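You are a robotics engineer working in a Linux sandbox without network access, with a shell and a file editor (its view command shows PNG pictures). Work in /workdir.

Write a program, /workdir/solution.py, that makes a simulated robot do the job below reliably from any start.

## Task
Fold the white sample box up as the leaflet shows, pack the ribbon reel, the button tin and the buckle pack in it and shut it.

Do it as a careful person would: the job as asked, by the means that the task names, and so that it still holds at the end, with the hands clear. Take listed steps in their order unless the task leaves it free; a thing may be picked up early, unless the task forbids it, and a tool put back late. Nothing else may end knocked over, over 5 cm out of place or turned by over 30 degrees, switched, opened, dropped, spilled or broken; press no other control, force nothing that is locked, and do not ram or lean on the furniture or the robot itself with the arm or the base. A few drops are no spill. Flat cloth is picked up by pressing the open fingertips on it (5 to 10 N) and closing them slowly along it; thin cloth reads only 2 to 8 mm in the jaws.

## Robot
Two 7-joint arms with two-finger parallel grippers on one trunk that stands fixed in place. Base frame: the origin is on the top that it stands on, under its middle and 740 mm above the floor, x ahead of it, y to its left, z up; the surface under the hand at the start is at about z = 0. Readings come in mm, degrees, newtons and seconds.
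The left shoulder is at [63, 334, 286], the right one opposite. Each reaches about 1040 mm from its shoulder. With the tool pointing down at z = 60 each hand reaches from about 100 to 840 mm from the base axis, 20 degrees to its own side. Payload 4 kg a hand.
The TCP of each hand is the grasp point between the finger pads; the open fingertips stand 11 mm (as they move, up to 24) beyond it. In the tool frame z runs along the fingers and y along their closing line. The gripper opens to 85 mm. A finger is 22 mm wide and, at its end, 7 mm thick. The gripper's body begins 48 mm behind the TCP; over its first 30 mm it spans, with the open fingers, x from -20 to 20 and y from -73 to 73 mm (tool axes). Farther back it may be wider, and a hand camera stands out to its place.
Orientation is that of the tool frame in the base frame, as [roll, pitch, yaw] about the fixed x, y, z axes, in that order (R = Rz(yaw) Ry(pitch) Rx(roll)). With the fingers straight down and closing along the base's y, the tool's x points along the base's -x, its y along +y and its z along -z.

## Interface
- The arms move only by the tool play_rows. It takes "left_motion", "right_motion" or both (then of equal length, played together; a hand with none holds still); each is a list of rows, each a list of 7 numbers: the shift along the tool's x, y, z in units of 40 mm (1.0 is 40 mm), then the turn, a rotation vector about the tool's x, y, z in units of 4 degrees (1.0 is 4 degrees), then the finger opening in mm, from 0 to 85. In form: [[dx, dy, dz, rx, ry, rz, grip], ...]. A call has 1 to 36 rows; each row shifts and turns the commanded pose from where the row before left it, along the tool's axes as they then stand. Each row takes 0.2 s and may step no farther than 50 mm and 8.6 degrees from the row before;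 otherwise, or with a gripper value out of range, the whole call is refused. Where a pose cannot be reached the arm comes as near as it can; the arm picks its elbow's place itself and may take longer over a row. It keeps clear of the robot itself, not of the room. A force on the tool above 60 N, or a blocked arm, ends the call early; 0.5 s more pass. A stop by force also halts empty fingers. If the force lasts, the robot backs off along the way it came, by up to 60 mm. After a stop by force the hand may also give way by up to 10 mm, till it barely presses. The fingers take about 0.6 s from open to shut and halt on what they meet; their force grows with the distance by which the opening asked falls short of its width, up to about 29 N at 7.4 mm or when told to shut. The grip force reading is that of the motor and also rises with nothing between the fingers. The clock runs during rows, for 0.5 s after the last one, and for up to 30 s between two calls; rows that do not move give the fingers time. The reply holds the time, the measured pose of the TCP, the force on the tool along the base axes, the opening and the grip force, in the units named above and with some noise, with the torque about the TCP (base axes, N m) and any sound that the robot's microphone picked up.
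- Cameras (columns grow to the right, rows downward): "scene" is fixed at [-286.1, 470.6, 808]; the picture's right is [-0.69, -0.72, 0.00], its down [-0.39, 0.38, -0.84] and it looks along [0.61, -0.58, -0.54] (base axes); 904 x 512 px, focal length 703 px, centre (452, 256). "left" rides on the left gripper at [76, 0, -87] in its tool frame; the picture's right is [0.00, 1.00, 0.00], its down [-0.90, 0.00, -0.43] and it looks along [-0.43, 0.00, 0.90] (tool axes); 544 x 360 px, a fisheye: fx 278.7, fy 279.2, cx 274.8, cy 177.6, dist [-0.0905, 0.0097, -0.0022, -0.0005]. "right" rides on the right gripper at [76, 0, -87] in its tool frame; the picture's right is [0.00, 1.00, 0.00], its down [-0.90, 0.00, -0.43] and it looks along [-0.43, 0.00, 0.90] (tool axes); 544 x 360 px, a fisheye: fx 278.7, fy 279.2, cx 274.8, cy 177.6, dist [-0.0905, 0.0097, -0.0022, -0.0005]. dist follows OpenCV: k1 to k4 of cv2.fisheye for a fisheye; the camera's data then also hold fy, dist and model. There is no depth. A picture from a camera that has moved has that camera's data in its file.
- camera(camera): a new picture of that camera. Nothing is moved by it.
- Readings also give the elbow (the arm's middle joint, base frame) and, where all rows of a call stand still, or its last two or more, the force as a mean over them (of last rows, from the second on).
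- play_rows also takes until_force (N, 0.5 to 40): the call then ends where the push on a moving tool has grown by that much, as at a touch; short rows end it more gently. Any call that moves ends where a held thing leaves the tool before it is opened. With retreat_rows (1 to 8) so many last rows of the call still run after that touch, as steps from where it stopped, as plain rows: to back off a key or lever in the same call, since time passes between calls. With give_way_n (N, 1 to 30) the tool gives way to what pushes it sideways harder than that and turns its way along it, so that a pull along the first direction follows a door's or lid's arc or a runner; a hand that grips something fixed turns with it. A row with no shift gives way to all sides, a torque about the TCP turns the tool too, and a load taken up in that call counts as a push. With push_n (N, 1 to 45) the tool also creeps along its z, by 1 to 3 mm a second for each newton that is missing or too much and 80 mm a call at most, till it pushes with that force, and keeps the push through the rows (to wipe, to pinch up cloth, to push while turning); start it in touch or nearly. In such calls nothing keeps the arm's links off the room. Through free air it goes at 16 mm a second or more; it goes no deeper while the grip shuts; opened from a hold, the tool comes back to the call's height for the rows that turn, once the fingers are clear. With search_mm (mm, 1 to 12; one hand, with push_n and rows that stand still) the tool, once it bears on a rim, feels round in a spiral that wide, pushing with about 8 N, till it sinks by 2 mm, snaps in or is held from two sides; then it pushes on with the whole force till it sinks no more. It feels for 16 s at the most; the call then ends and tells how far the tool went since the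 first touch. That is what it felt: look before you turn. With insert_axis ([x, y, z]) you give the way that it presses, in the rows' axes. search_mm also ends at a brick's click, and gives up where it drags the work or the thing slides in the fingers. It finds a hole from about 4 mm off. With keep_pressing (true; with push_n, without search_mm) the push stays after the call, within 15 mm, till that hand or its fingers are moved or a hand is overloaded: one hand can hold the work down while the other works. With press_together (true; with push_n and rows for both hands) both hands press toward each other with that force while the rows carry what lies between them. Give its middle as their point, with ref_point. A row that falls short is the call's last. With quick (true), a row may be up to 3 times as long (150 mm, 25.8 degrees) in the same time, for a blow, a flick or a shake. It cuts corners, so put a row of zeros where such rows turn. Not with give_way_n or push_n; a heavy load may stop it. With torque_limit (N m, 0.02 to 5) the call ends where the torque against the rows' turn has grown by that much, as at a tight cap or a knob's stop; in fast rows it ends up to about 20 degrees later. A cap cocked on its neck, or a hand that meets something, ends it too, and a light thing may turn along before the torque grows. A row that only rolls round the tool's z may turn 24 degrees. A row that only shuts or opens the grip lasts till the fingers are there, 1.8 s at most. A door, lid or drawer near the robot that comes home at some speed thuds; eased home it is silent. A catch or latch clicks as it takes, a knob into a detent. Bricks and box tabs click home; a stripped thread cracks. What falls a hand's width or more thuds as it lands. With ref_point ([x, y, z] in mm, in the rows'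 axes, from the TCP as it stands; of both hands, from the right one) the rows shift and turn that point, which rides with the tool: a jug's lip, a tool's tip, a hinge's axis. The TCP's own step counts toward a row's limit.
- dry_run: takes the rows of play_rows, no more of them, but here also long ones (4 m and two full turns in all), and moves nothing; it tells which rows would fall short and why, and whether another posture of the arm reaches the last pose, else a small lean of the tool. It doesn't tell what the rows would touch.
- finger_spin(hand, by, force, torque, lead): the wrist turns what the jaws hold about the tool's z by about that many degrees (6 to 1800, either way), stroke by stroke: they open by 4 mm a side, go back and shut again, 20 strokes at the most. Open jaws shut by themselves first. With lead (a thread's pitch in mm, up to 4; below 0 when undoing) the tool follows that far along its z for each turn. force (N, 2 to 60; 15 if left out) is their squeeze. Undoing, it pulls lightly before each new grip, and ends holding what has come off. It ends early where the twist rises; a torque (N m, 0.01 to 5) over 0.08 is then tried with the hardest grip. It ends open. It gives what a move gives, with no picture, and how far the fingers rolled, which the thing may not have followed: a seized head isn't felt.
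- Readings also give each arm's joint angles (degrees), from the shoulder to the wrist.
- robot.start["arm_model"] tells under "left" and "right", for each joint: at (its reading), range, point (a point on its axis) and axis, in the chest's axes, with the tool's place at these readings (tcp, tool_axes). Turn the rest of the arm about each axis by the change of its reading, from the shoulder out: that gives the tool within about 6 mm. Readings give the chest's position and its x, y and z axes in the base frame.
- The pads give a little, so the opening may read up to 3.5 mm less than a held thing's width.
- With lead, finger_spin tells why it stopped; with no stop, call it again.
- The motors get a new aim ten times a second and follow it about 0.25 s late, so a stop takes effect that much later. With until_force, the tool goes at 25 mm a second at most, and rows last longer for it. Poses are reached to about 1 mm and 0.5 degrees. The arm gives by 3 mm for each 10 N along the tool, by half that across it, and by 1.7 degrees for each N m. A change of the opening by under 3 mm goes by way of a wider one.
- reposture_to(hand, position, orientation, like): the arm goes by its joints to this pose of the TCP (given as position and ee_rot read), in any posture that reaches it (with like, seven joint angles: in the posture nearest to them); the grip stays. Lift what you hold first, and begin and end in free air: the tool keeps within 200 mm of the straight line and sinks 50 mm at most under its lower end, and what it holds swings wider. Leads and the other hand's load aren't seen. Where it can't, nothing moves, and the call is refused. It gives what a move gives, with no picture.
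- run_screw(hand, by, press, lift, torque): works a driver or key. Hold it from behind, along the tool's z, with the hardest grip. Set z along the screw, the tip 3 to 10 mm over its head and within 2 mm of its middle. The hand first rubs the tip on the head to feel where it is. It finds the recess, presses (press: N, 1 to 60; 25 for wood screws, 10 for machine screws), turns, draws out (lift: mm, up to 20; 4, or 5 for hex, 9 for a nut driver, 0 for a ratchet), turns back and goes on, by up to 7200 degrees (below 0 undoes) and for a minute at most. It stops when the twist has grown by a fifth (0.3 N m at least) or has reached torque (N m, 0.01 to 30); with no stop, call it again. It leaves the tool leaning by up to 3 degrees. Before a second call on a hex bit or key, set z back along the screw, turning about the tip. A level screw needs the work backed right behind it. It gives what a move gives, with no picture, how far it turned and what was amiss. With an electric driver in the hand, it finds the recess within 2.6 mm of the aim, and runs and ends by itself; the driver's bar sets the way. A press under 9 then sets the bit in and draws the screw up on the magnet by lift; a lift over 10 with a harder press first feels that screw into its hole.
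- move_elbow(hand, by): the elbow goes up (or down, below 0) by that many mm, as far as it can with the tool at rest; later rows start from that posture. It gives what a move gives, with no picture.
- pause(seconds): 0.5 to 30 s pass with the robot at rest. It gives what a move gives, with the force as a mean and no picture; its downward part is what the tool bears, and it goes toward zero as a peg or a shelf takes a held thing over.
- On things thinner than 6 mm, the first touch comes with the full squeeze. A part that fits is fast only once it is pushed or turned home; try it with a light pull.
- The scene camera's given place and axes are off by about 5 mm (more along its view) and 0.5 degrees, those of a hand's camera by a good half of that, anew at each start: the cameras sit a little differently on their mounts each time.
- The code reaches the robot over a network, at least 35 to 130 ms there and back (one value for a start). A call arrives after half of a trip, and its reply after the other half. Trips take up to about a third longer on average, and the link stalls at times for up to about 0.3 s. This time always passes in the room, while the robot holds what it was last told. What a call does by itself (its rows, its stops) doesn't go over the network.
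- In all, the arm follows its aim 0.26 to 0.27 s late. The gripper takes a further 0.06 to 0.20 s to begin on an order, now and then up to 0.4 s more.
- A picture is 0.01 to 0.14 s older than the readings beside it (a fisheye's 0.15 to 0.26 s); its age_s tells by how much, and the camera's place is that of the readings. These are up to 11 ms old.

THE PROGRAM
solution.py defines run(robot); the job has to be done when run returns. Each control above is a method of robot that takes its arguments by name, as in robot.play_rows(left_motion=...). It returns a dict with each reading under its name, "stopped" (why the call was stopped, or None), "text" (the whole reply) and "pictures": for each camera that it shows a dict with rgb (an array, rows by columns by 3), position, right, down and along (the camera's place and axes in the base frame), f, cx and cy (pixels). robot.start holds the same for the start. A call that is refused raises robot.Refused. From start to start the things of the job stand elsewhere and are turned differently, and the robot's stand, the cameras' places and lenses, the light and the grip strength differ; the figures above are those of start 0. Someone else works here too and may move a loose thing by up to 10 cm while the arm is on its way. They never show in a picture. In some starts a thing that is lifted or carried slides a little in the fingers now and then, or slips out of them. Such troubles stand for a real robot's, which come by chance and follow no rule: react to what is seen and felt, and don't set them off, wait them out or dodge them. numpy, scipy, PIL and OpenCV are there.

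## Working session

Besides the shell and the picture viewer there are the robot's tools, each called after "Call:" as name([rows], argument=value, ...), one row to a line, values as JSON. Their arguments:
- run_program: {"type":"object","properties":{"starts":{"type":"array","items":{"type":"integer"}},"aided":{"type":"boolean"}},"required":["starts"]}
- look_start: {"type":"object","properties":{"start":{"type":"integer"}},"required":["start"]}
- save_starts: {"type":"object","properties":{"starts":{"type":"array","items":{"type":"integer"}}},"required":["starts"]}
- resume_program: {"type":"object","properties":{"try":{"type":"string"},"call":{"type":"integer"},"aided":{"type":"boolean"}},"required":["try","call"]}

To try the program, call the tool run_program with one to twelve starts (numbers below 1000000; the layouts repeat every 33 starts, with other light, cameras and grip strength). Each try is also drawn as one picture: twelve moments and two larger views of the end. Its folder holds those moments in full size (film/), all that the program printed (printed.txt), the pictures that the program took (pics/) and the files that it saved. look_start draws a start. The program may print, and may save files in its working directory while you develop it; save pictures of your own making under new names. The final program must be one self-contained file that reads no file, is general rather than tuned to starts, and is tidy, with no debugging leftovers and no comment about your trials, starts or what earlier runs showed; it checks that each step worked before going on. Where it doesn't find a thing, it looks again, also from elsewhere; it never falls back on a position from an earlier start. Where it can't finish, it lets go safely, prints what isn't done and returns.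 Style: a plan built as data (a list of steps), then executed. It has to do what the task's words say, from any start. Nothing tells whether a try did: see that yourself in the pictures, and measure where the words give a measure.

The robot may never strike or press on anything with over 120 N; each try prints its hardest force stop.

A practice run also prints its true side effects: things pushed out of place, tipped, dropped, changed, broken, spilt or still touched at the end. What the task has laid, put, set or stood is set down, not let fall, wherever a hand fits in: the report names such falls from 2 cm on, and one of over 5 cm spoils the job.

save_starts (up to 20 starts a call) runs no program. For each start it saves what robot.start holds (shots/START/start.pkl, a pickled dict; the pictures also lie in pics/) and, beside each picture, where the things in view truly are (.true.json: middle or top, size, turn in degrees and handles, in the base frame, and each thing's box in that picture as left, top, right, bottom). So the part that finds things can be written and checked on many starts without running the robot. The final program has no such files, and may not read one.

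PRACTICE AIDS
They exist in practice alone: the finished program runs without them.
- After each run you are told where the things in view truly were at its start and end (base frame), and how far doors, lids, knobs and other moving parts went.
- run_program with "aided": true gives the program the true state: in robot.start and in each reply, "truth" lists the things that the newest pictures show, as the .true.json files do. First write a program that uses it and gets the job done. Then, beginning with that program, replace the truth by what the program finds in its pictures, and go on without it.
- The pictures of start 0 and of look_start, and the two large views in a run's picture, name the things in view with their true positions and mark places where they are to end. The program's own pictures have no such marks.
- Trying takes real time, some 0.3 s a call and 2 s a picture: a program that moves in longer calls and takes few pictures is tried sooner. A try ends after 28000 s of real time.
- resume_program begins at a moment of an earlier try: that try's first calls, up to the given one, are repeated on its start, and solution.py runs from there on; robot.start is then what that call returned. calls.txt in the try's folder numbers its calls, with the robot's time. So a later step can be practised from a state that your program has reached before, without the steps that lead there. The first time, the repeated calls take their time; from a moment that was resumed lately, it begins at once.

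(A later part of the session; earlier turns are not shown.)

View /workdir/tmp/col.png

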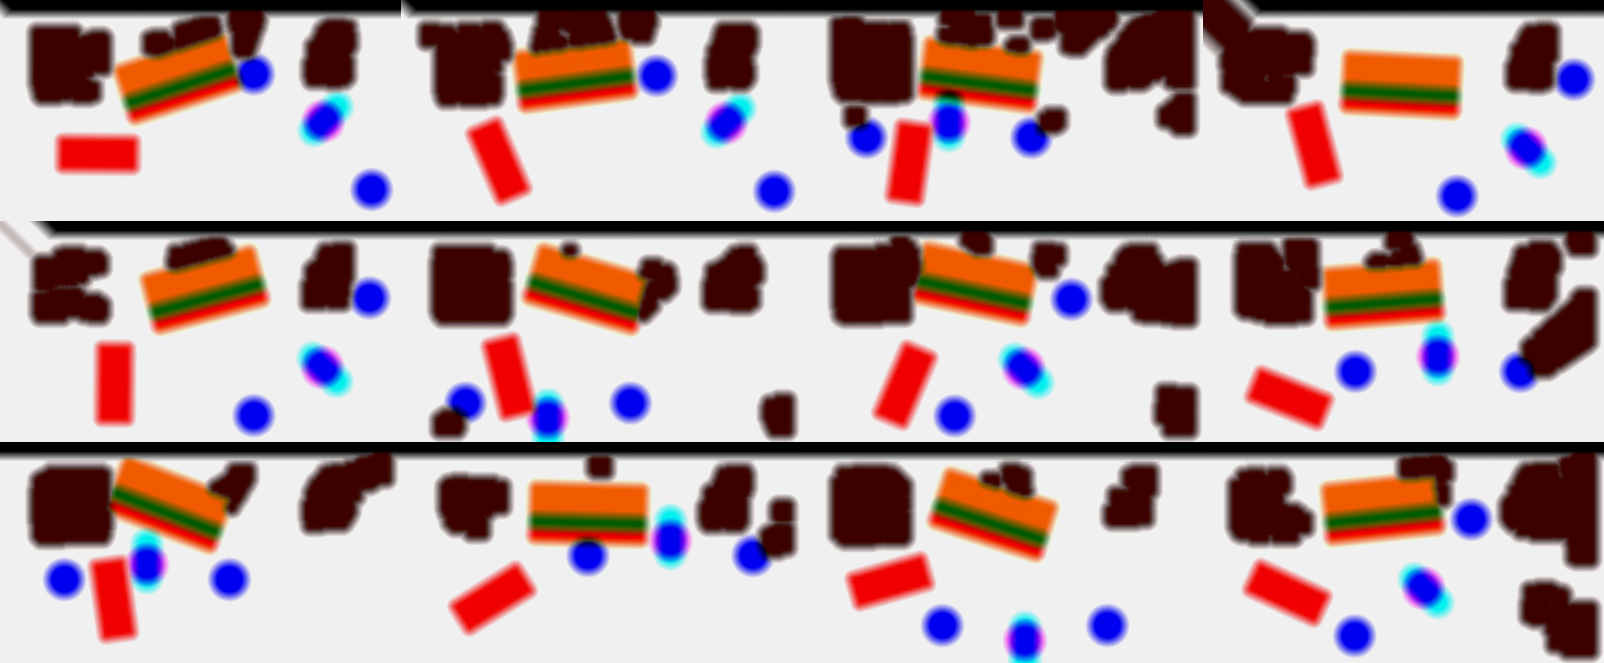

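```bash
cd /workdir && ls -la . dev tmp | head -120 && cat dev/a_core.py
```

```text
.:
total 84
drwxr-xr-x  9 agent agent  4096 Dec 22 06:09 .
drwxr-xr-x 22 root  root   4096 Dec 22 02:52 ..
drwxr-xr-x  2 agent agent  4096 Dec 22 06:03 dev
drwxr-xr-x  2 agent agent  4096 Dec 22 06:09 dev_old
drwxr-xr-x  2 agent agent  4096 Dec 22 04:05 pics
drwxr-xr-x 69 agent agent  4096 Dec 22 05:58 runs
drwxr-xr-x 39 agent agent  4096 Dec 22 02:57 shots
-rw-r--r--  1 agent agent 41834 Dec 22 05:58 solution.py
drwxr-xr-x  3 agent agent  4096 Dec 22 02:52 start0
drwxr-xr-x  2 agent agent  4096 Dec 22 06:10 tmp

dev:
total 160
drwxr-xr-x 2 agent agent  4096 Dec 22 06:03 .
drwxr-xr-x 9 agent agent  4096 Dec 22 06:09 ..
-rw-r--r-- 1 agent agent 20110 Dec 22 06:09 a_core.py
-rw-r--r-- 1 agent agent  1894 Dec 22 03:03 arms.pkl
-rw-r--r-- 1 agent agent 11211 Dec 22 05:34 b_ways.py
-rw-r--r-- 1 agent agent  6328 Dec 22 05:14 c_job.py
-rw-r--r-- 1 agent agent 16357 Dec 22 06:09 d_sight.py
-rw-r--r-- 1 agent agent  1445 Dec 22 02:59 e1.py
-rw-r--r-- 1 agent agent  1108 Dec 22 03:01 e2.py
-rw-r--r-- 1 agent agent  1691 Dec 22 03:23 e3.py
-rw-r--r-- 1 agent agent   544 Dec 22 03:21 e4.py
-rw-r--r-- 1 agent agent  2109 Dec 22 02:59 kin.py
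-rwxr-xr-x 1 agent agent   120 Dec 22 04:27 last.sh
-rw-r--r-- 1 agent agent   603 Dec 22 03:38 layouts.py
-rw-r--r-- 1 agent agent  2017 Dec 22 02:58 lib0.py
-rw-r--r-- 1 agent agent  3790 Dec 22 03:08 lib1.py
-rwxr-xr-x 1 agent agent   399 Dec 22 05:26 mk.sh
-rw-r--r-- 1 agent agent  1963 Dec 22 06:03 off.py
-rw-r--r-- 1 agent agent  1653 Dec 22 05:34 stages.py
-rw-r--r-- 1 agent agent   862 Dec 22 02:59 vis.py
-rw-r--r-- 1 agent agent  3134 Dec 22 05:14 x1.py
-rw-r--r-- 1 agent agent   778 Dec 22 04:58 x2.py
-rw-r--r-- 1 agent agent  1441 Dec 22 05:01 x3.py
-rw-r--r-- 1 agent agent  3212 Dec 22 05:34 x4.py
-rw-r--r-- 1 agent agent  4091 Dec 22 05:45 x5.py
-rw-r--r-- 1 agent agent  3625 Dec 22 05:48 x6.py
-rw-r--r-- 1 agent agent   887 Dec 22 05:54 x7.py
-rw-r--r-- 1 agent agent   762 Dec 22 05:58 x8.py
-rw-r--r-- 1 agent agent  4255 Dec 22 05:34 z_dev.py

tmp:
total 7648
drwxr-xr-x 2 agent agent    4096 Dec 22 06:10 .
drwxr-xr-x 9 agent agent    4096 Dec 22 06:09 ..
-rw-r--r-- 1 agent agent  501279 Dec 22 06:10 col.png
-rw-r--r-- 1 agent agent    1897 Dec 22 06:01 col.py
-rw-r--r-- 1 agent agent     761 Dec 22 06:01 col2.py
-rw-r--r-- 1 agent agent     598 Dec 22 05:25 feas.py
-rw-r--r-- 1 agent agent 1206885 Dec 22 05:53 leaf.png
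-rw-r--r-- 1 agent agent    1098 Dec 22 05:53 leaf.py
-rw-r--r-- 1 agent agent 2131128 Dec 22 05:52 maps.png
-rw-r--r-- 1 agent agent    1563 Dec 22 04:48 maps.py
-rw-r--r-- 1 agent agent     786 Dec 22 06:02 q.py
-rw-r--r-- 1 agent agent   79025 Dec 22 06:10 room0.pkl
-rw-r--r-- 1 agent agent   92513 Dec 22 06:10 room1.pkl
-rw-r--r-- 1 agent agent  117569 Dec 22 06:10 room10.pkl
-rw-r--r-- 1 agent agent  106313 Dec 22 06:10 room14.pkl
-rw-r--r-- 1 agent agent   86249 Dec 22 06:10 room16.pkl
-rw-r--r-- 1 agent agent   52736 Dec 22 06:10 room17.pkl
-rw-r--r-- 1 agent agent  142865 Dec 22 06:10 room2.pkl
-rw-r--r-- 1 agent agent   67553 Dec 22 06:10 room22.pkl
-rw-r--r-- 1 agent agent   66281 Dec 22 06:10 room3.pkl
-rw-r--r-- 1 agent agent  132089 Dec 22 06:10 room31.pkl
-rw-r--r-- 1 agent agent   55448 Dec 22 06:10 room5.pkl
-rw-r--r-- 1 agent agent   86105 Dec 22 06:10 room9.pkl
-rw-r--r-- 1 agent agent 2815678 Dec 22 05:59 sheet.png
-rw-r--r-- 1 agent agent     486 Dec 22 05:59 sheet.py
-rw-r--r-- 1 agent agent    1261 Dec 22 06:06 t1.py
-rw-r--r-- 1 agent agent     899 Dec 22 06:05 t2.py
-rw-r--r-- 1 agent agent    1146 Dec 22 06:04 t3.py
-rw-r--r-- 1 agent agent    1566 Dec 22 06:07 t4.py
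-rw-r--r-- 1 agent agent    1137 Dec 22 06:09 t5.py
"""Folds the white sample box, packs the three trimmings in it and shuts it.

Lengths are in mm, angles in degrees, forces in N.  The box frame has its origin on the table
under the middle of the box's floor, y toward the lid and z up.
"""
import re

import cv2
import numpy as np
from scipy import ndimage, sparse
from scipy.spatial import cKDTree
from scipy.spatial.distance import cdist
from scipy.spatial.transform import Rotation

X, Y, Z = np.eye(3)
HANDS = ("left", "right")


class Trouble(Exception):
    """A step did not come out as it should."""


# ---------------------------------------------------------------- geometry

def vec(*values):
    return np.array(values, float)


def unit(v):
    return v / np.linalg.norm(v, axis=-1, keepdims=True)


def sin(a):
    return np.sin(np.radians(a))


def cos(a):
    return np.cos(np.radians(a))


def bearing(v):
    return np.degrees(np.arctan2(v[..., 1], v[..., 0]))


def heading(a):
    return np.stack([cos(a), sin(a), np.zeros_like(a, dtype=float)], -1)


def wrap(a):
    return (a + 180) % 360 - 180


def turn(rotvec):
    return Rotation.from_rotvec(rotvec, degrees=True).as_matrix()


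def spin(a):
    return turn(np.multiply.outer(a, Z))


def angle_between(R0, R1):
    return np.degrees(Rotation.from_matrix(R0.T @ R1).magnitude())


def downward(yaw, lean=np.zeros(3)):
    """A tool that points down with its x toward yaw; the wrist then leans by the level vector lean."""
    return turn(np.cross(Z, lean)) @ spin(yaw) @ np.diag([1.0, -1.0, -1.0])


def place(pose, points):
    """Points of a frame that lies on the table at pose = (x, y, yaw), in the base frame."""
    return points @ spin(pose[2]).T + vec(pose[0], pose[1], 0)


def place_each(poses, points):
    return points @ spin(poses[:, 2]).transpose(0, 2, 1) + poses[:, None] * vec(1, 1, 0)


def unplace(pose, points):
    return (points - vec(pose[0], pose[1], 0)) @ spin(pose[2])


def segment_distance(points, a, b):
    d = points - a
    t = np.clip(d @ (b - a) / ((b - a) @ (b - a)), 0, 1)
    return np.linalg.norm(d - t[..., None] * (b - a), axis=-1)


def along(a, b, step):
    return np.linspace(a, b, max(2, int(np.ceil(np.linalg.norm(np.subtract(b, a)) / step)) + 1))


def inside(polygon, points):
    """Whether the points lie in a convex polygon."""
    edges = np.roll(polygon, -1, 0) - polygon
    d = points[..., None, :2] - polygon
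    side = edges[:, 0] * d[..., 1] - edges[:, 1] * d[..., 0]
    return (side >= 0).all(-1) | (side <= 0).all(-1)


def both_sides(*right_half):
    return [*right_half, *[(-x, y) for x, y in right_half[::-1]]]


def oblong(width, length):
    return np.array(both_sides((width / 2, -length / 2), (width / 2, length / 2)))


def oblong_distance(outline, points):
    beyond = abs(points[..., :2]) - outline.max(0)
    return np.linalg.norm(np.maximum(beyond, 0), axis=-1) + np.minimum(beyond.max(-1), 0)


def disc(width):
    return width / 2 * heading(np.arange(0, 360, 15))[:, :2]


# ---------------------------------------------------------------- the box

CARD = 3.0
HALF_W, HALF_D, WALL = 96.5, 86.6, 51.0
EAR_Y, LID_HALF_W, LID_Y, FLAP_Y = 83.2, 92.1, 137.6, 300.5
TOP_Y, INNER_Y, INNER_END = -137.6, -144.4, -192.3


def blank_panels():
    """name: (parent, point of the crease, direction from the crease into the panel, outline), as cut."""
    panels = {
        "floor": (None, None, None, both_sides((HALF_W, -HALF_D), (HALF_W, HALF_D))),
        "front": ("floor", -HALF_D * Y, -Y, both_sides((HALF_W, TOP_Y), (HALF_W, -HALF_D))),
        "top": ("front", TOP_Y * Y, -Y, both_sides((92.5, INNER_Y), (92.5, TOP_Y))),
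        "inner": ("top", INNER_Y * Y, -Y, both_sides((90, INNER_END), (93.8, INNER_Y))),
        "back": ("floor", HALF_D * Y, Y, both_sides((95, HALF_D), (95, LID_Y))),
        "lid": ("back", LID_Y * Y, Y, both_sides((LID_HALF_W, LID_Y), (LID_HALF_W, FLAP_Y))),
        "flap": ("lid", FLAP_Y * Y, Y, both_sides((88, FLAP_Y), (75.5, 343.3))),
    }
    for s, hand in ((-1, "left"), (1, "right")):
        def mirrored(*points, ys=1):
            return [(s * x, ys * y) for x, y in points]
        panels[hand + " side"] = ("floor", s * HALF_W * X, s * X,
                                  mirrored((HALF_W, -EAR_Y), (147.3, -EAR_Y), (147.3, EAR_Y), (HALF_W, EAR_Y)))
        panels[hand + " wing"] = ("lid", s * LID_HALF_W * X + 231 * Y, s * X,
                                  mirrored((LID_HALF_W, 142), (103, 147), (118, 163), (128, 180), (134.7, 193),
                                           (134.7, 277.5), (LID_HALF_W, 295)))
        for ys, end in ((-1, "front"), (1, "back")):
            panels[f"{hand} {end} ear"] = (hand + " side", ys * EAR_Y * Y, ys * Y,
                                           mirrored((98.5, EAR_Y), (145.4, EAR_Y), (145.4, 123), (135.7, 141.3),
                                                    (98.5, 141.3), ys=ys))
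    return {name: (*p[:3], np.array(p[3], float)) for name, p in panels.items()}


PANELS = blank_panels()


def panel_frames(angles):
    """For each panel, (R, t) that takes its flat points to the box frame with the creases at these angles."""
    frames = {"floor": (np.eye(3), np.zeros(3))}
    for name, (parent, point, outward, _) in PANELS.items():
        if parent:
            R0, t0 = frames[parent]
            R = turn(np.cross(outward, Z) * angles.get(name, 0))
            pivot = point + CARD / 2 * Z
            frames[name] = (R0 @ R, R0 @ (pivot - R @ pivot) + t0)
    return frames


def panel_samples(outline, step=12):
    rim = np.vstack([along(a, b, step) for a, b in zip(outline, np.roll(outline, -1, 0))])
    lo, hi = outline.min(0), outline.max(0)
    grid = np.mgrid[lo[0]:hi[0]:step, lo[1]:hi[1]:step].reshape(2, -1).T
    flat = np.vstack([rim, grid[inside(outline, grid)]])
    return np.c_[flat, np.full(len(flat), CARD / 2)]


SAMPLES = {name: panel_samples(panel[3]) for name, panel in PANELS.items()}
BORDERS = {name: np.vstack([along([*a, CARD / 2], [*b, CARD / 2], 25)[1:] for a, b in zip(outline, np.roll(outline, -1, 0))])
           for name, (*_, outline) in PANELS.items()}


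def card_points(angles, samples=SAMPLES):
    """Points all over the card, or along the panels' borders, in the box frame."""
    return np.vstack([samples[name] @ R.T + t for name, (R, t) in panel_frames(angles).items()])


# ---------------------------------------------------------------- the robot's shape and reach

UPPER_ARM, FOREARM, WRIST_TO_TCP = 420.8, 314.3, 309.5
SHOULDER = {"left": vec(60, 330, 285.7), "right": vec(60, -330, 285.7)}
POLE = [(vec(0, 0, 0), vec(0, 0, 40), 52), (vec(-80, 0, 105), vec(52, 0, 105), 34),
        (vec(0, 0, 110), vec(-250, 0, 1060), 22)]
FEET = [(s * vec(1, 1, 0), s + 10 * Z, 50) for s in SHOULDER.values()]
FIXED_BALLS = np.array([(*p, r) for a, b, r in POLE + FEET for p in along(a, b, r)])
FINGER_BALLS = 4


def other(hand):
    return HANDS[1 - HANDS.index(hand)]


def tip_length(gap):
    """How far the fingertips stand beyond the TCP."""
    return np.interp(gap, (0, 20, 40, 60, 85), (24, 24.2, 22.8, 18.8, 11.2))


def hand_balls(gap):
    """Balls (x, y, z, radius) that cover a hand, in the tool frame; the fingers' come first."""
    tip, y = tip_length(gap), gap / 2
    pairs = [(0, y + 3, tip - 10, 11), (0, y + 5, tip - 28, 12), (0, y + 12, tip - 48, 17),
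             (0, 28 + 0.7 * y, tip - 68, 19), (0, 44 + 0.25 * y, -64 - 0.25 * y, 20), (0, 18, -74, 26),
             (56, 28, -152, 25)]
    singles = [(0, 0, -112, 41), (-42, 0, -102, 22), (80, 0, -100, 23), (52, 0, -112, 14),
               (0, 0, -150, 39), (0, 0, -190, 39), (0, 0, -230, 39), (0, 0, -268, 42), (0, 0, -WRIST_TO_TCP, 50)]
    return np.array([(x, s * y, z, r) for x, y, z, r in pairs for s in (1, -1)] + singles)


def hand_centres(P, R, gap):
    """Centres (n, balls, 3) of a hand's balls at n poses."""
    gaps = np.broadcast_to(gap, len(P))
    kinds, index = np.unique(gaps, return_inverse=True)
    local = np.array([hand_balls(g)[:, :3] for g in kinds])[index]
    return P[:, None] + local @ R.transpose(0, 2, 1)


HAND_RADII = hand_balls(0)[:, 3]
FOREARM_AT, UPPER_AT = vec(0.17, 0.34, 0.5, 0.67, 0.84, 1.0), vec(0.15, 0.3, 0.45, 0.6, 0.75, 0.88)
ARM_RADII = np.r_[HAND_RADII, 44, 44, 46, 48, 50, 58, np.full(6, 52)]


def arm_centres(hand, centres, elbow):
    """Adds the balls of the forearm and the upper arm to those of a hand."""
    wrist, shoulder = centres[:, -1], SHOULDER[hand]
    return np.concatenate([centres, wrist[:, None] + FOREARM_AT[:, None] * (elbow - wrist)[:, None],
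                           shoulder + UPPER_AT[:, None] * (elbow - shoulder)[:, None]], 1)


def posture(hand, P, R):
    """The elbow-up posture at n poses: the room left to the joints' ends (as mm), the elbow, the last joint."""
    axis = R[:, :, 2]
    reach = P - WRIST_TO_TCP * axis - SHOULDER[hand]
    d = np.linalg.norm(reach, axis=1)
    toward = reach / d[:, None]
    hinge = unit(np.cross(Z, toward))
    first = np.clip((UPPER_ARM ** 2 - FOREARM ** 2 + d ** 2) / (2 * d), 0, UPPER_ARM)
    upper = first[:, None] * toward + np.sqrt(UPPER_ARM ** 2 - first ** 2)[:, None] * np.cross(toward, hinge)
    forearm = unit(reach - upper)
    bend = np.degrees(np.arccos(np.clip((forearm * axis).sum(1), -1, 1)))
    wrist_hinge = np.cross(forearm, axis)
    wrist_hinge = unit(wrist_hinge * np.sign((wrist_hinge * hinge).sum(1))[:, None] + 0.1 * hinge)
    roll = np.degrees(np.arctan2((wrist_hinge * R[:, :, 0]).sum(1), -(wrist_hinge * R[:, :, 1]).sum(1)))
    room = np.min([722 - d, d - 246, 3 * (115 - bend), 1.5 * (170 - abs(roll)), 2 * (170 - abs(bearing(reach))),
                   np.hypot(reach[:, 0], reach[:, 1]) - 120], 0)
    return room, SHOULDER[hand] + upper, roll


def to_chart(hand, P, R):
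    """Poses as (bearing, radius and height of the wrist, lean out and across, roll): straight lines
    in these terms keep the tool pointing down and never wind the wrist past its end."""
    wrist = P - WRIST_TO_TCP * R[:, :, 2] - SHOULDER[hand] * vec(1, 1, 0)
    azimuth = bearing(wrist)
    local = spin(-azimuth) @ R
    up = -local[:, :, 2]
    lean = np.degrees(np.arccos(np.clip(up[:, 2], -1, 1)))[:, None] * heading(bearing(up))
    roll = bearing((turn(-np.cross(Z, lean)) @ local)[:, :, 0])
    return np.c_[azimuth, np.hypot(wrist[:, 0], wrist[:, 1]), wrist[:, 2], lean[:, :2], roll]


def from_chart(hand, C):
    R = spin(C[:, 0]) @ downward(C[:, 5], np.c_[C[:, 3:5], np.zeros(len(C))])
    wrist = SHOULDER[hand] * vec(1, 1, 0) + C[:, 1:2] * heading(C[:, 0]) + C[:, 2:3] * Z
    return wrist + WRIST_TO_TCP * R[:, :, 2], R


CHART_SCALE = vec(8, 1, 1, 5.5, 5.5, 3)


TABLE, BOARD, BOARD_HEIGHT = oblong(1500, 800), oblong(100, 280), 9.0
LEAFLET_W, LEAFLET_TOP, LEAFLET_HEEL = 420, vec(0, 135, 265), vec(0, 193, 0)
THING_HEIGHT, CLUTTER_HEIGHT = 18.5, 110.0


class Room:
    """Distances to what the arms and the box must keep clear of.  The wall is behind the table's +y edge."""

    STEP, CORNER, CELLS = 12.0, vec(-840, -1200, 0), (166, 201, 76)

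    def __init__(self, table, leaflet, board, clutter):
        self.table, self.board = table, board
        grid = np.moveaxis(np.indices(self.CELLS), 0, -1) * self.STEP + self.CORNER
        ground, z = grid[:, :, :1], grid[:1, :1, :, 2]
        wall = TABLE[:, 1].max() + 5 - unplace(table, ground)[..., 1]
        low = [(oblong_distance(BOARD, unplace(board, ground)), BOARD_HEIGHT + THING_HEIGHT),
               (cKDTree(clutter).query(ground)[0] - 10, CLUTTER_HEIGHT)]
        q = unplace(leaflet, grid)
        aside = np.maximum(abs(q[..., 0]) - LEAFLET_W / 2, 0)
        q[..., 0] = 0
        tent = np.hypot(aside, np.min([segment_distance(q, np.zeros(3), end) for end in (LEAFLET_TOP, LEAFLET_HEEL)], 0)) - 5
        self.plan = np.min([wall, tent[:, :, :1], *(d for d, _ in low)], 0)[..., 0]
        self.space = np.minimum(tent, wall)
        for d, height in low:
            self.space = np.minimum(self.space, np.hypot(np.maximum(d, 0), np.maximum(z - height, 0)))
        for a, b, r in POLE + FEET:
            self.space = np.minimum(self.space, segment_distance(grid, a, b) - r)

    def look_up(self, field, points):
        cells = np.moveaxis((points - self.CORNER) / self.STEP, -1, 0)[:field.ndim]
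        return ndimage.map_coordinates(field, cells, order=1, mode="nearest")

    def clearance(self, centres, skip=0):
        """Of whole arms (n, balls, 3), but for their first balls and the root of the upper arm."""
        keep = np.r_[skip:len(ARM_RADII) - len(UPPER_AT), -3, -2, -1]
        return (self.look_up(self.space, centres[:, keep]) - ARM_RADII[keep]).min(1)

    def card_clearance(self, poses, card):
        """Of points of the box at many poses.  Flat card passes under the robot's feet."""
        flat = card[:, 2] < CARD + 2
        return np.hstack([self.look_up(self.plan, place_each(poses, card[flat])),
                          self.look_up(self.space, place_each(poses, card[~flat]))]).min(1)

    def on_table(self, poses, points):
        """How far the points lie within the table's edges, at many poses of the box."""
        return -oblong_distance(TABLE, unplace(self.table, place_each(poses, points))).max(1)


def ball_gap(a, radii_a, b, radii_b):
    """Least gap of each of n sets of balls a (n, k, 3) to all the balls b (..., m, 3)."""
    b = b.reshape(-1, 3)
    d = cdist(a.reshape(-1, 3), b) - np.resize(radii_b, len(b))
    return (d.min(1).reshape(a.shape[:2]) - radii_a).min(1)


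# ---------------------------------------------------------------- moving the arms

class Arms:
    """The robot's controls, in terms of poses in the base frame."""

    def __init__(self, robot):
        self.robot = robot
        self.reply = robot.start
        self.gap = {hand: 85.0 for hand in HANDS}
        self.carrier = None
        self.random = np.random.default_rng(0)

    def pose(self, hand):
        return (vec(*self.reply[hand + "_position"]),
                Rotation.from_euler("xyz", self.reply[hand + "_ee_rot"], degrees=True).as_matrix())

    def force(self, hand):
        return vec(*self.reply[hand + "_contact_force"])

    def centres(self, hand):
        p, R = self.pose(hand)
        return arm_centres(hand, hand_centres(p[None], R[None], self.gap[hand]), vec(*self.reply[hand + "_elbow"])[None])

    def rows(self, hand, poses, step, twist):
        """The rows that lead through the poses, each with the pose that it ends at."""
        p, R = self.pose(hand)
        rows = []
        for p1, R1, *gap in poses:
            self.gap[hand] = float(gap[0]) if gap else self.gap[hand]
            rotvec = Rotation.from_matrix(R.T @ R1).as_rotvec(degrees=True)
            n = int(np.ceil(max(np.linalg.norm(p1 - p) / step, np.linalg.norm(rotvec) / twist, 1)))
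            shift = (p1 - p) / n
            for _ in range(n):
                row = [*(R.T @ shift / 40).tolist(), *(rotvec / n / 4).tolist(), self.gap[hand]]
                p, R = p + shift, R @ turn(rotvec / n)
                rows.append((row, (p, R, self.gap[hand])))
        return rows

    def play(self, hand, poses, step=48, twist=8.4, push=None, **options):
        """Moves through poses (p, R) or (p, R, gap); push is a force (base frame) to keep up meanwhile.
        Returns whether a stop ended the move.  Card that slides off an empty hand doesn't stop it."""
        while poses:
            if push is not None:
                options.update(push_n=float(np.linalg.norm(push)), insert_axis=unit(push @ self.pose(hand)[1]).tolist())
            rows, ends = zip(*self.rows(hand, poses, step, twist))
            self.reply = self.robot.play_rows(**{hand + "_motion": list(rows[:36])}, **options)
            stop, done = self.reply["stopped"], 36
            if stop:
                if "left the tool" not in stop or self.carrier == hand:
                    return True
                done = max(1, int(re.search(r"row (\d+)", stop)[1]) - 1)
            poses = ends[done:]
        return False

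    def reach(self, hand, p, R, within=0.8):
        """Goes straight to a pose and takes out the error that a long move leaves."""
        for _ in range(3):
            if np.linalg.norm(self.pose(hand)[0] - p) < within and angle_between(self.pose(hand)[1], R) < 1:
                return
            self.play(hand, [(p, R)])
        if np.linalg.norm(self.pose(hand)[0] - p) > within + 3:
            raise Trouble(f"the {hand} hand does not reach its pose")

    def shift(self, hand, by, **options):
        p, R = self.pose(hand)
        return self.play(hand, [(p + by, R)], **options)

    def touch(self, hand, by, force=2.5):
        return self.shift(hand, by, step=5, until_force=force)

    def stay(self, hand, rows, **options):
        return self.play(hand, [self.pose(hand)] * rows, **options)

    def set_gap(self, hand, gap):
        if gap != self.gap[hand]:
            self.gap[hand] = float(gap)
            self.reply = self.robot.play_rows(**{hand + "_motion": [[0, 0, 0, 0, 0, 0, float(gap)]]})

    def pause(self, seconds):
        self.reply = self.robot.pause(seconds=seconds)

    def picture(self, camera):
        return self.robot.camera(camera=camera)["pictures"][camera]

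    def balls(self):
        """Balls (x, y, z, radius) that cover the whole robot."""
        return np.vstack([FIXED_BALLS, *(np.c_[self.centres(hand)[0], ARM_RADII] for hand in HANDS)])

    def route(self, hand, p, R, gap, room, card, margin=22):
        """Poses that lead the hand to (p, R), clear of the room, the card and the other arm; or None."""
        others, tree = self.centres(other(hand)), cKDTree(card)
        widest = max(gap, self.gap[hand])

        def clearance(C):
            P, Rs = from_chart(hand, C)
            joints, elbow, _ = posture(hand, P, Rs)
            hands = [hand_centres(P, Rs, g) for g in {gap, widest}]
            arm = arm_centres(hand, hands[0], elbow)
            return np.min([joints + margin, room.clearance(arm), ball_gap(arm, ARM_RADII, others, ARM_RADII) - 5]
                          + [(np.minimum(tree.query(h)[0], h[..., 2]) - HAND_RADII).min(1) for h in hands], 0)

        here = self.pose(hand)
        ends = to_chart(hand, np.array([here[0], p]), np.array([here[1], R]))
        at_ends = np.minimum(clearance(ends), margin) - 3

        def free(a, b):
            C = along(a * CHART_SCALE, b * CHART_SCALE, 16)
            need = (at_ends + 0.15 * cdist(C, ends * CHART_SCALE)).min(1)
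            return (clearance(C / CHART_SCALE) >= np.minimum(need, margin)).all()

        def length(path):
            return np.linalg.norm(np.diff(path, axis=0) * CHART_SCALE, axis=1).sum()

        def candidates():
            yield ends
            for rise in (40, 90, 160, 250, 330):
                raised = ends.copy()
                raised[:, 2] = np.maximum(ends[:, 2], ends[:, 2].min() + rise)
                yield np.array([ends[0], *raised, ends[1]])
            paths = []
            for _ in range(600):
                raised = ends + self.random.normal(size=(2, 6)) * vec(4, 30, 0, 4, 4, 0)
                raised[:, 2] += self.random.uniform(0, 300, 2)
                via = raised.mean(0) + self.random.normal(size=6) * vec(20, 130, 60, 8, 8, 30)
                paths.append(np.array([ends[0], raised[0], via, raised[1], ends[1]]))
            yield from sorted(paths, key=length)

        for path in candidates():
            if all(free(a, b) for a, b in zip(path, path[1:])):
                return self.thin_out(hand, path)
        return None

    @staticmethod
    def thin_out(hand, path):
        """Poses along a path of the chart, each as far from the last as one row goes."""
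        poses = []
        for a, b in zip(path, path[1:]):
            P, R = from_chart(hand, along(a * CHART_SCALE, b * CHART_SCALE, 4) / CHART_SCALE)
            last = 0
            for i in range(1, len(P)):
                if i == len(P) - 1 or np.linalg.norm(P[i + 1] - P[last]) > 47 or angle_between(R[last], R[i + 1]) > 8.2:
                    poses.append((P[i], R[i]))
                    last = i
        return poses
```

```bash
cd /workdir && cat dev/b_ways.py dev/c_job.py
```

```text
# ---------------------------------------------------------------- ways to do a stroke

class Way:
    """One way to do a stroke: named runs of poses (p, R, gap) in the box frame, and what speaks against it."""

    def __init__(self, cost, **runs):
        self.cost, self.runs = cost, runs
        poses = [pose for run in runs.values() for pose in run[:-1:3] + run[-1:]]
        self.P, self.R, self.gaps = (np.array(column) for column in zip(*poses))
        self.centres = hand_centres(self.P, self.R, self.gaps)


class Finger:
    """The part of a hand that pushes: the pad of the hinder finger, or the narrow side of the shut fingers."""

    def __init__(self, toward, roll, back=0, side=0, gap=0, foremost=False):
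        self.gap = float(gap)
        self.R = turn(toward * side) @ turn(np.cross(toward, Z) * back) @ downward(bearing(toward) + roll)
        ahead = toward @ self.R
        if roll % 180:
            edge = [(x, (1 if foremost else -1) * np.sign(ahead[1]) * gap / 2, tip_length(gap)) for x in (-11, 11)]
        else:
            edge = [(11 * np.sign(ahead[0]), y, tip_length(gap)) for y in (-7, 7)]
        edge = np.array(edge) @ self.R.T
        self.reach = edge.mean(0)
        self.reach[2] = edge[:, 2].min()

    def at(self, point):
        return point - self.reach, self.R, self.gap


def crease_of(name):
    """The middle of a panel's crease, the direction into the panel and its width, in the flat blank."""
    _, point, outward, outline = PANELS[name]
    return point + CARD / 2 * Z, outward, ((outline - point[:2]) @ outward[:2]).max()


def swung(outward, angle):
    return cos(angle) * outward + sin(angle) * Z


def lift_runs(finger, crease, outward, width, up_to):
    """Down beside a flat panel's edge, against it, and up with it."""
    foot = crease * vec(1, 1, 0) + width * outward
    angles = np.linspace(0, up_to, int(up_to / 14) + 1)
    radii = width - np.interp(angles, (0, 42), (0, 2))
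    return dict(near=[finger.at(foot + 12 * outward + 25 * Z), finger.at(foot + 7 * outward + 4 * Z)],
                lift=[finger.at(crease + r * swung(outward, a) - CARD / 2 * Z) for a, r in zip(angles, radii)])


def fold_ways(name, places, up_to):
    """Ways to lift a flat panel by its edge and to bend it over."""
    crease, outward, width = crease_of(name)
    ways = []
    for shift in places:
        point = crease + shift * np.cross(Z, outward)
        for roll in (90, -90):
            for side in (0,):
                wide, narrow = Finger(-outward, roll, 4.5, side, 60), Finger(-outward, roll, 10, side, 36)
                lift = lift_runs(wide, point, outward, width, 42)
                radius = width - 11
                over = [wide.at(point + (width - 2) * cos(42) * f * outward + (radius - 3) * Z) for f in (0.65, 0.25)]
                over += [narrow.at(point + radius * swung(outward, a) + CARD / 2 * swung(outward, a - 90))
                         for a in np.r_[np.arange(95, up_to - 4, 10), up_to]]
                away = over[-2:1:-2] + [(over[2][0] + 30 * Z + 10 * outward, *over[2][1:])]
                ways.append(Way(abs(side) / 10, **lift, over=over, away=away))
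    return ways


def hold_ways(points, leans=(0, 12, 24, 36)):
    """Ways to press on the card with the shut fingers."""
    ways = []
    corners = np.array([(x, y, 24) for x in (-11, 11) for y in (-7, 7)])
    for lean in leans:
        for toward in np.arange(0, 360, 30) if lean else [0]:
            for roll in np.arange(0, 360, 45):
                R = downward(toward + roll, lean * heading(toward))
                reach = R @ (24 * Z) * vec(1, 1, 0) + (corners @ R.T)[:, 2].min() * Z
                ways += [Way(lean / 20, down=[(p - reach - h * R[:, 2], R, 0.0) for h in (40, 0)]) for p in points]
    return ways


def clear_of(ways, card, margin, skip=0):
    """The ways whose hand, but for its first balls, keeps off these points of the card."""
    tree = cKDTree(card)
    return [w for w in ways if (tree.query(w.centres[:, skip:])[0] - HAND_RADII[skip:]).min() > margin]


def shortfall(value, wanted):
    """What it costs to have less room than wanted; with none at all it can't be done."""
    return np.where(value > 0, 4 * np.clip(1 - value / wanted, 0, 1) ** 2, np.inf)


def rate(hand, ways, pose, room):
    """For a hand and the box at pose: (cost, way, balls of the arm) of the ways that can be done, best first."""
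    starts = np.cumsum([0] + [len(w.P) for w in ways])
    P = place(pose, np.vstack([w.P for w in ways]))
    joints, elbow, _ = posture(hand, P, spin(pose[2]) @ np.vstack([w.R for w in ways]))
    cost = vec(*[w.cost for w in ways]) + shortfall(np.minimum.reduceat(joints, starts[:-1]), 30)
    rated = []
    live = np.flatnonzero(np.isfinite(cost))
    if len(live):
        rows = np.concatenate([np.arange(starts[i], starts[i + 1]) for i in live])
        balls = arm_centres(hand, place(pose, np.vstack([ways[i].centres for i in live])), elbow[rows])
        cuts = np.cumsum([0] + [len(ways[i].P) for i in live])
        cost = cost[live] + shortfall(np.minimum.reduceat(room.clearance(balls), cuts[:-1]) - 10, 30)
        rated = [(c, ways[i], balls[a:b]) for c, i, a, b in zip(cost, live, cuts, cuts[1:]) if np.isfinite(c)]
    return sorted(rated, key=lambda entry: entry[0])


def pair_up(ways, holds, pose, room, held=None, enough=0):
    """The cheapest (cost, worker, way, hold) of all; held = (hand, hold) costs less, as it is there already."""
    best = (np.inf, None, None, None)
    for worker in HANDS:
        strokes = rate(worker, ways, pose, room)
        if not strokes or strokes[0][0] >= best[0]:
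            continue
        helps = [(cost + 3, hold, balls) for cost, hold, balls in rate(other(worker), holds, pose, room)]
        if held and held[0] != worker:
            helps = [(0.0, hold, balls) for _, hold, balls in rate(held[0], [held[1]], pose, room)] + helps
        if not helps:
            continue
        help_cost = vec(*[entry[0] for entry in helps])
        help_balls = np.array([entry[2][-1] for entry in helps])
        for cost, way, balls in strokes:
            hopeful = np.flatnonzero(cost + help_cost < best[0])
            for some in np.array_split(hopeful, len(hopeful) // 60 + 1):
                some = some[cost + help_cost[some] < best[0]]
                if len(some):
                    gaps = ball_gap(help_balls[some], ARM_RADII, balls, ARM_RADII)
                    total = cost + help_cost[some] + shortfall(gaps - 20, 30)
                    if total.min() < best[0]:
                        best = (total.min(), worker, way, helps[some[total.argmin()]][1])
            if best[0] < enough:
                return best
    return best


def ear_ways(name, side_angle, up_to):
    """Ways to sweep an ear of a standing side round to the inside."""
    side = PANELS[name][0]
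    R, t = panel_frames({side: side_angle})[side]
    outward, end = PANELS[side][2], PANELS[name][2]
    inward = R @ Z
    hinge = R @ (HALF_W * outward + 20 * outward + EAR_Y * end + CARD / 2 * Z) + t
    ways = []
    for yaw in np.arange(0, 360, 45):
        for lean in (0,):
            tool = downward(yaw, lean * end)
            outline = np.array([(x, y, 24) for x in (-11, 11) for y in (-9, 9)]) @ tool.T
            middle = outline.mean(0)
            sweep = []
            angles = np.r_[np.arange(-60, up_to, 15), up_to, up_to - 25, up_to - 50, 80, 65]
            heights = np.r_[np.interp(angles[:-4], (0, 60, 110, up_to), (12, 14, 28, 17)), 12, 10, 8, 7]
            for a, height, radius in zip(angles, heights, np.interp(angles, (60, 105), (45, 38))):
                lengthwise, ahead = cos(a) * end + sin(a) * inward, cos(a) * inward - sin(a) * end
                corner = (outline - middle)[((outline - middle) @ ahead).argmax()]
                point = hinge + radius * lengthwise - (CARD / 2 + corner @ ahead) * ahead
                sweep.append((point * vec(1, 1, 0) + height * Z - middle, tool, 0.0))
            up = [(sweep[0][0] + 8 * outward - 10 * end + h * Z, tool, 0.0) for h in (50, 0)]
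            ways.append(Way(0, near=up, sweep=sweep[:-4], away=sweep[-4:] + [(sweep[-1][0] + 60 * Z, tool, 0.0)]))
    return ways


def roll_ways():
    """Ways to lift the front wall, to roll its inner wall over the ears and to pinch it home."""
    crease = vec(0, (TOP_Y + INNER_Y) / 2, CARD / 2)
    ways = []
    for roll in (90, -90):
        def inner(y, z, back, gap):
            return Finger(Y, roll, back, 0, gap, foremost=True).at(vec(0, y, z))
        under = [inner(-212, 45, 10, 0), inner(-208, 3, 10, 0)]
        up = [inner(y, z, 10, 0) for y, z in ((-197, 4), (-194, 20), (-188, 36), (-178, 50), (-165, 62), (-149, 73),
                                              (-131, 81), (-112, 86))] + [inner(-94, 88, 15, 50)]
        over = [inner(y, z, 20, 50) for y, z in ((-72, 86), (-58, 78), (-49, 68), (-45, 56))]
        down = [inner(*point) for point in ((-46, 46, 18, 46), (-50, 36, 14, 41), (-56, 26, 8, 34), (-59, 17, 3, 31),
                                            (-59, 6, 0, 31))]
        ways.append(Way(0, **lift_runs(Finger(Y, roll, 4.5, 0, 60), crease, -Y, crease[1] - INNER_END, 57), under=under,
                        up=up, over=over, down=down, pinch=[inner(y, 6, 0, gap) for y, gap in ((-70, 19), (-78, 10), (-83.2, 0))]))
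    return ways


BACK_CREASE, LID_HINGE = vec(0, HALF_D, CARD / 2), vec(0, HALF_D, CARD / 2 + WALL)
LID_LENGTH = FLAP_Y - LID_Y + CARD / 2


def lid_tip(x, angle, depth=20):
    """Where a fingertip goes to push the lid, with back wall and lid turned by this angle in all."""
    if angle < 90:
        return BACK_CREASE + x * X + (WALL + LID_LENGTH) * swung(Y, angle) - depth * swung(Y, 80)
    return LID_HINGE + x * X + (LID_LENGTH - depth) * swung(Y, angle) + CARD / 2 * swung(Y, angle - 90)


def back_ways():
    """Ways to take the lid by a wing and to swing it up until the back wall nearly stands."""
    ways = []
    for s in (1, -1):
        for yaw in (90, -90):
            for first, last in ((-15, 30), (-25, 15), (0, 30)):
                grip = vec(s * (LID_HALF_W - 3), 255, 26) - BACK_CREASE
                def at(angle, gap, up=0):
                    lean = np.interp(angle, (0, last + 40), (first, last))
                    R = turn(X * lean) @ turn(-s * 6 * Y) @ downward(yaw)
                    return BACK_CREASE + turn(X * angle) @ grip - (12 + up) * R[:, 2], R, gap
                swing = [at(a, 0) for a in np.linspace(0, last + 40, 9)]
                ways.append(Way((30 - last) / 10, near=[at(0, 30, 55), at(0, 30)], swing=swing,
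                                away=[at(last + 40, 50), at(last + 40, 50, 50)]))
    return ways


def shut_ways():
    """Ways to get behind the open lid and to push it over and down."""
    ways = []
    for x in (0, -45, 45):
        for roll in (0, 180):
            finger = Finger(-Y, roll, 10)
            near = [finger.at(lid_tip(x, 30) + 30 * Y + h * Z) for h in (90, 0)]
            ways.append(Way(0, near=near, over=[finger.at(lid_tip(x, a)) for a in np.arange(30, 141, 10)],
                            down=[finger.at(lid_tip(x, a)) for a in np.arange(145, 181, 5)]))
    return ways


# ---------------------------------------------------------------- the job

GIVE = 0.6


class Job:
    def __init__(self, robot):
        self.arms = Arms(robot)
        self.room = Room()
        self.box = None
        self.angles = {}
        self.held = None

    def card(self):
        return place(self.box, card_points(self.angles))

    def posed(self, run, by=np.zeros(3)):
        """Poses of the box frame in the base frame."""
        return [(place(self.box, p) + by, spin(self.box[2]) @ R, gap) for p, R, gap in run]

    def go(self, hand, p, R, gap):
        """Brings a hand to a pose through free air."""
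        arms = self.arms
        route = arms.route(hand, p, R, gap, self.room, self.card())
        if route is None and not (self.held and self.held[0] != hand):
            self.park(other(hand))
            route = arms.route(hand, p, R, gap, self.room, self.card())
        if route is None:
            raise Trouble(f"there is no free path for the {hand} hand")
        if arms.play(hand, [(*pose, gap) for pose in route]):
            raise Trouble(f"the {hand} hand met something on its way")
        arms.reach(hand, p, R, 2.5)

    def park(self, hand, keep_off=None):
        """Takes a hand up and out of the other one's way."""
        arms = self.arms
        here = to_chart(hand, *(v[None] for v in arms.pose(hand)))[0]
        C = np.array([(azimuth, radius, height, 0, 0, np.clip(here[5], -120, 120))
                      for azimuth in np.arange(-100, 101, 10) for radius in (300, 380, 460, 540)
                      for height in (500, 600, 700)])
        P, R = from_chart(hand, C)
        joints, elbow, _ = posture(hand, P, R)
        balls = arm_centres(hand, hand_centres(P, R, arms.gap[hand]), elbow)
        others = arms.centres(other(hand))
        others = others if keep_off is None else np.vstack([others.reshape(-1, 3), keep_off.reshape(-1, 3)])
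        cost = (np.linalg.norm((C - here) * CHART_SCALE, axis=1) / 200 + shortfall(joints, 30)
                + shortfall(self.room.clearance(balls) - 25, 40)
                + 3 * shortfall(ball_gap(balls, ARM_RADII, others, ARM_RADII) - 40, 120))
        for i in np.argsort(cost)[:8]:
            route = arms.route(hand, P[i], R[i], arms.gap[hand], self.room, self.card())
            if np.isfinite(cost[i]) and route is not None:
                arms.play(hand, route)
                return

    def make_room(self, hand, way):
        """Parks the other hand if it is where this one has to work."""
        balls = rate(hand, [way], self.box, self.room)[0][2]
        if ball_gap(self.arms.centres(other(hand)), ARM_RADII, balls, ARM_RADII)[0] < 60:
            self.park(other(hand), balls)

    def let_go(self):
        """The pressing hand aims well below the table, so it rises straight until it is free."""
        if self.held:
            hand, self.held = self.held[0], None
            p, R = self.arms.pose(hand)
            self.arms.shift(hand, 38 * Z)
            self.arms.play(hand, [(p - 45 * R[:, 2], R)])

    def hold(self, hand, way, force):
        """Presses the card down and keeps it so."""
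        arms = self.arms
        if self.held == (hand, way):
            return
        self.let_go()
        self.make_room(hand, way)
        above, (p, R, _) = self.posed(way.runs["down"])
        self.go(hand, *above)
        arms.play(hand, [(p + 4 * Z, R)])
        arms.touch(hand, -12 * Z)
        self.held = hand, way
        for force in (force, 0.75 * force, 0.55 * force):
            blocked = arms.stay(hand, 4, push=-force * Z, keep_pressing=True)
            for _ in range(3):
                aside = arms.force(hand) * vec(1, 1, 0)
                if not blocked and np.linalg.norm(aside) > 2.5:
                    blocked = arms.shift(hand, GIVE * aside, push=-force * Z, keep_pressing=True)
            if not blocked:
                return
        raise Trouble("the box can't be held down")

    def begin(self, ways, holds, force=38):
        """Picks the hands and a way, holds the box down and brings the working hand to the way's start."""
        held = self.held if self.held and self.held[1] in holds else None
        cost, hand, way, hold = pair_up(ways, holds, self.box, self.room, held)
        if hand is None:
            raise Trouble("the hands can't get at it")
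        self.hold(other(hand), hold, force)
        self.from_truth()
        self.go(hand, *self.posed(next(iter(way.runs.values())))[0])
        return hand, way

    def lift_edge(self, hand, way, inward, force=14):
        """Presses a fingertip against a flat panel's edge and carries it up by friction; tells if it came along."""
        arms = self.arms
        inward = spin(self.box[2]) @ inward
        p, R, _ = self.posed(way.runs["near"])[-1]
        arms.reach(hand, p, R)
        arms.touch(hand, -7 * Z, 2)
        arms.shift(hand, 12 * inward - 1.2 * Z, step=5)
        for _ in range(4):
            felt = arms.force(hand)
            missing = force + felt @ inward
            if missing < 2.5:
                break
            arms.shift(hand, min(missing / 2, 5) * inward + np.clip(felt[2] - 4, -3, 6) / 3.3 * Z)
        self.note("edge", hand)
        off = arms.pose(hand)[0] - self.posed(way.runs["lift"])[0][0]
        arms.play(hand, self.posed(way.runs["lift"][1:], off + 1.5 * Z))
        self.box[:2] += (off @ inward - 1.5) * inward[:2]
        self.note("lifted", hand, off)
        return np.linalg.norm(arms.force(hand)) > 2.5

    def fold(self, name, ways, holds, wait):
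        arms = self.arms
        for attempt in range(4):
            hand, way = self.begin(ways, holds)
            if self.lift_edge(hand, way, -PANELS[name][2]):
                arms.play(hand, self.posed(way.runs["over"]))
                arms.play(hand, self.posed(way.runs["over"][-1:]))
                arms.pause(wait)
                caught = arms.reply[hand + "_mean force"][2] > 1.2
                self.note("over", hand, arms.reply[hand + "_mean force"])
                arms.play(hand, self.posed(way.runs["away"]))
                self.note("away", hand)
                if caught:
                    return
            else:
                arms.shift(hand, 25 * Z + 20 * spin(self.box[2]) @ PANELS[name][2])
        raise Trouble(f"the {name} does not come up")
```

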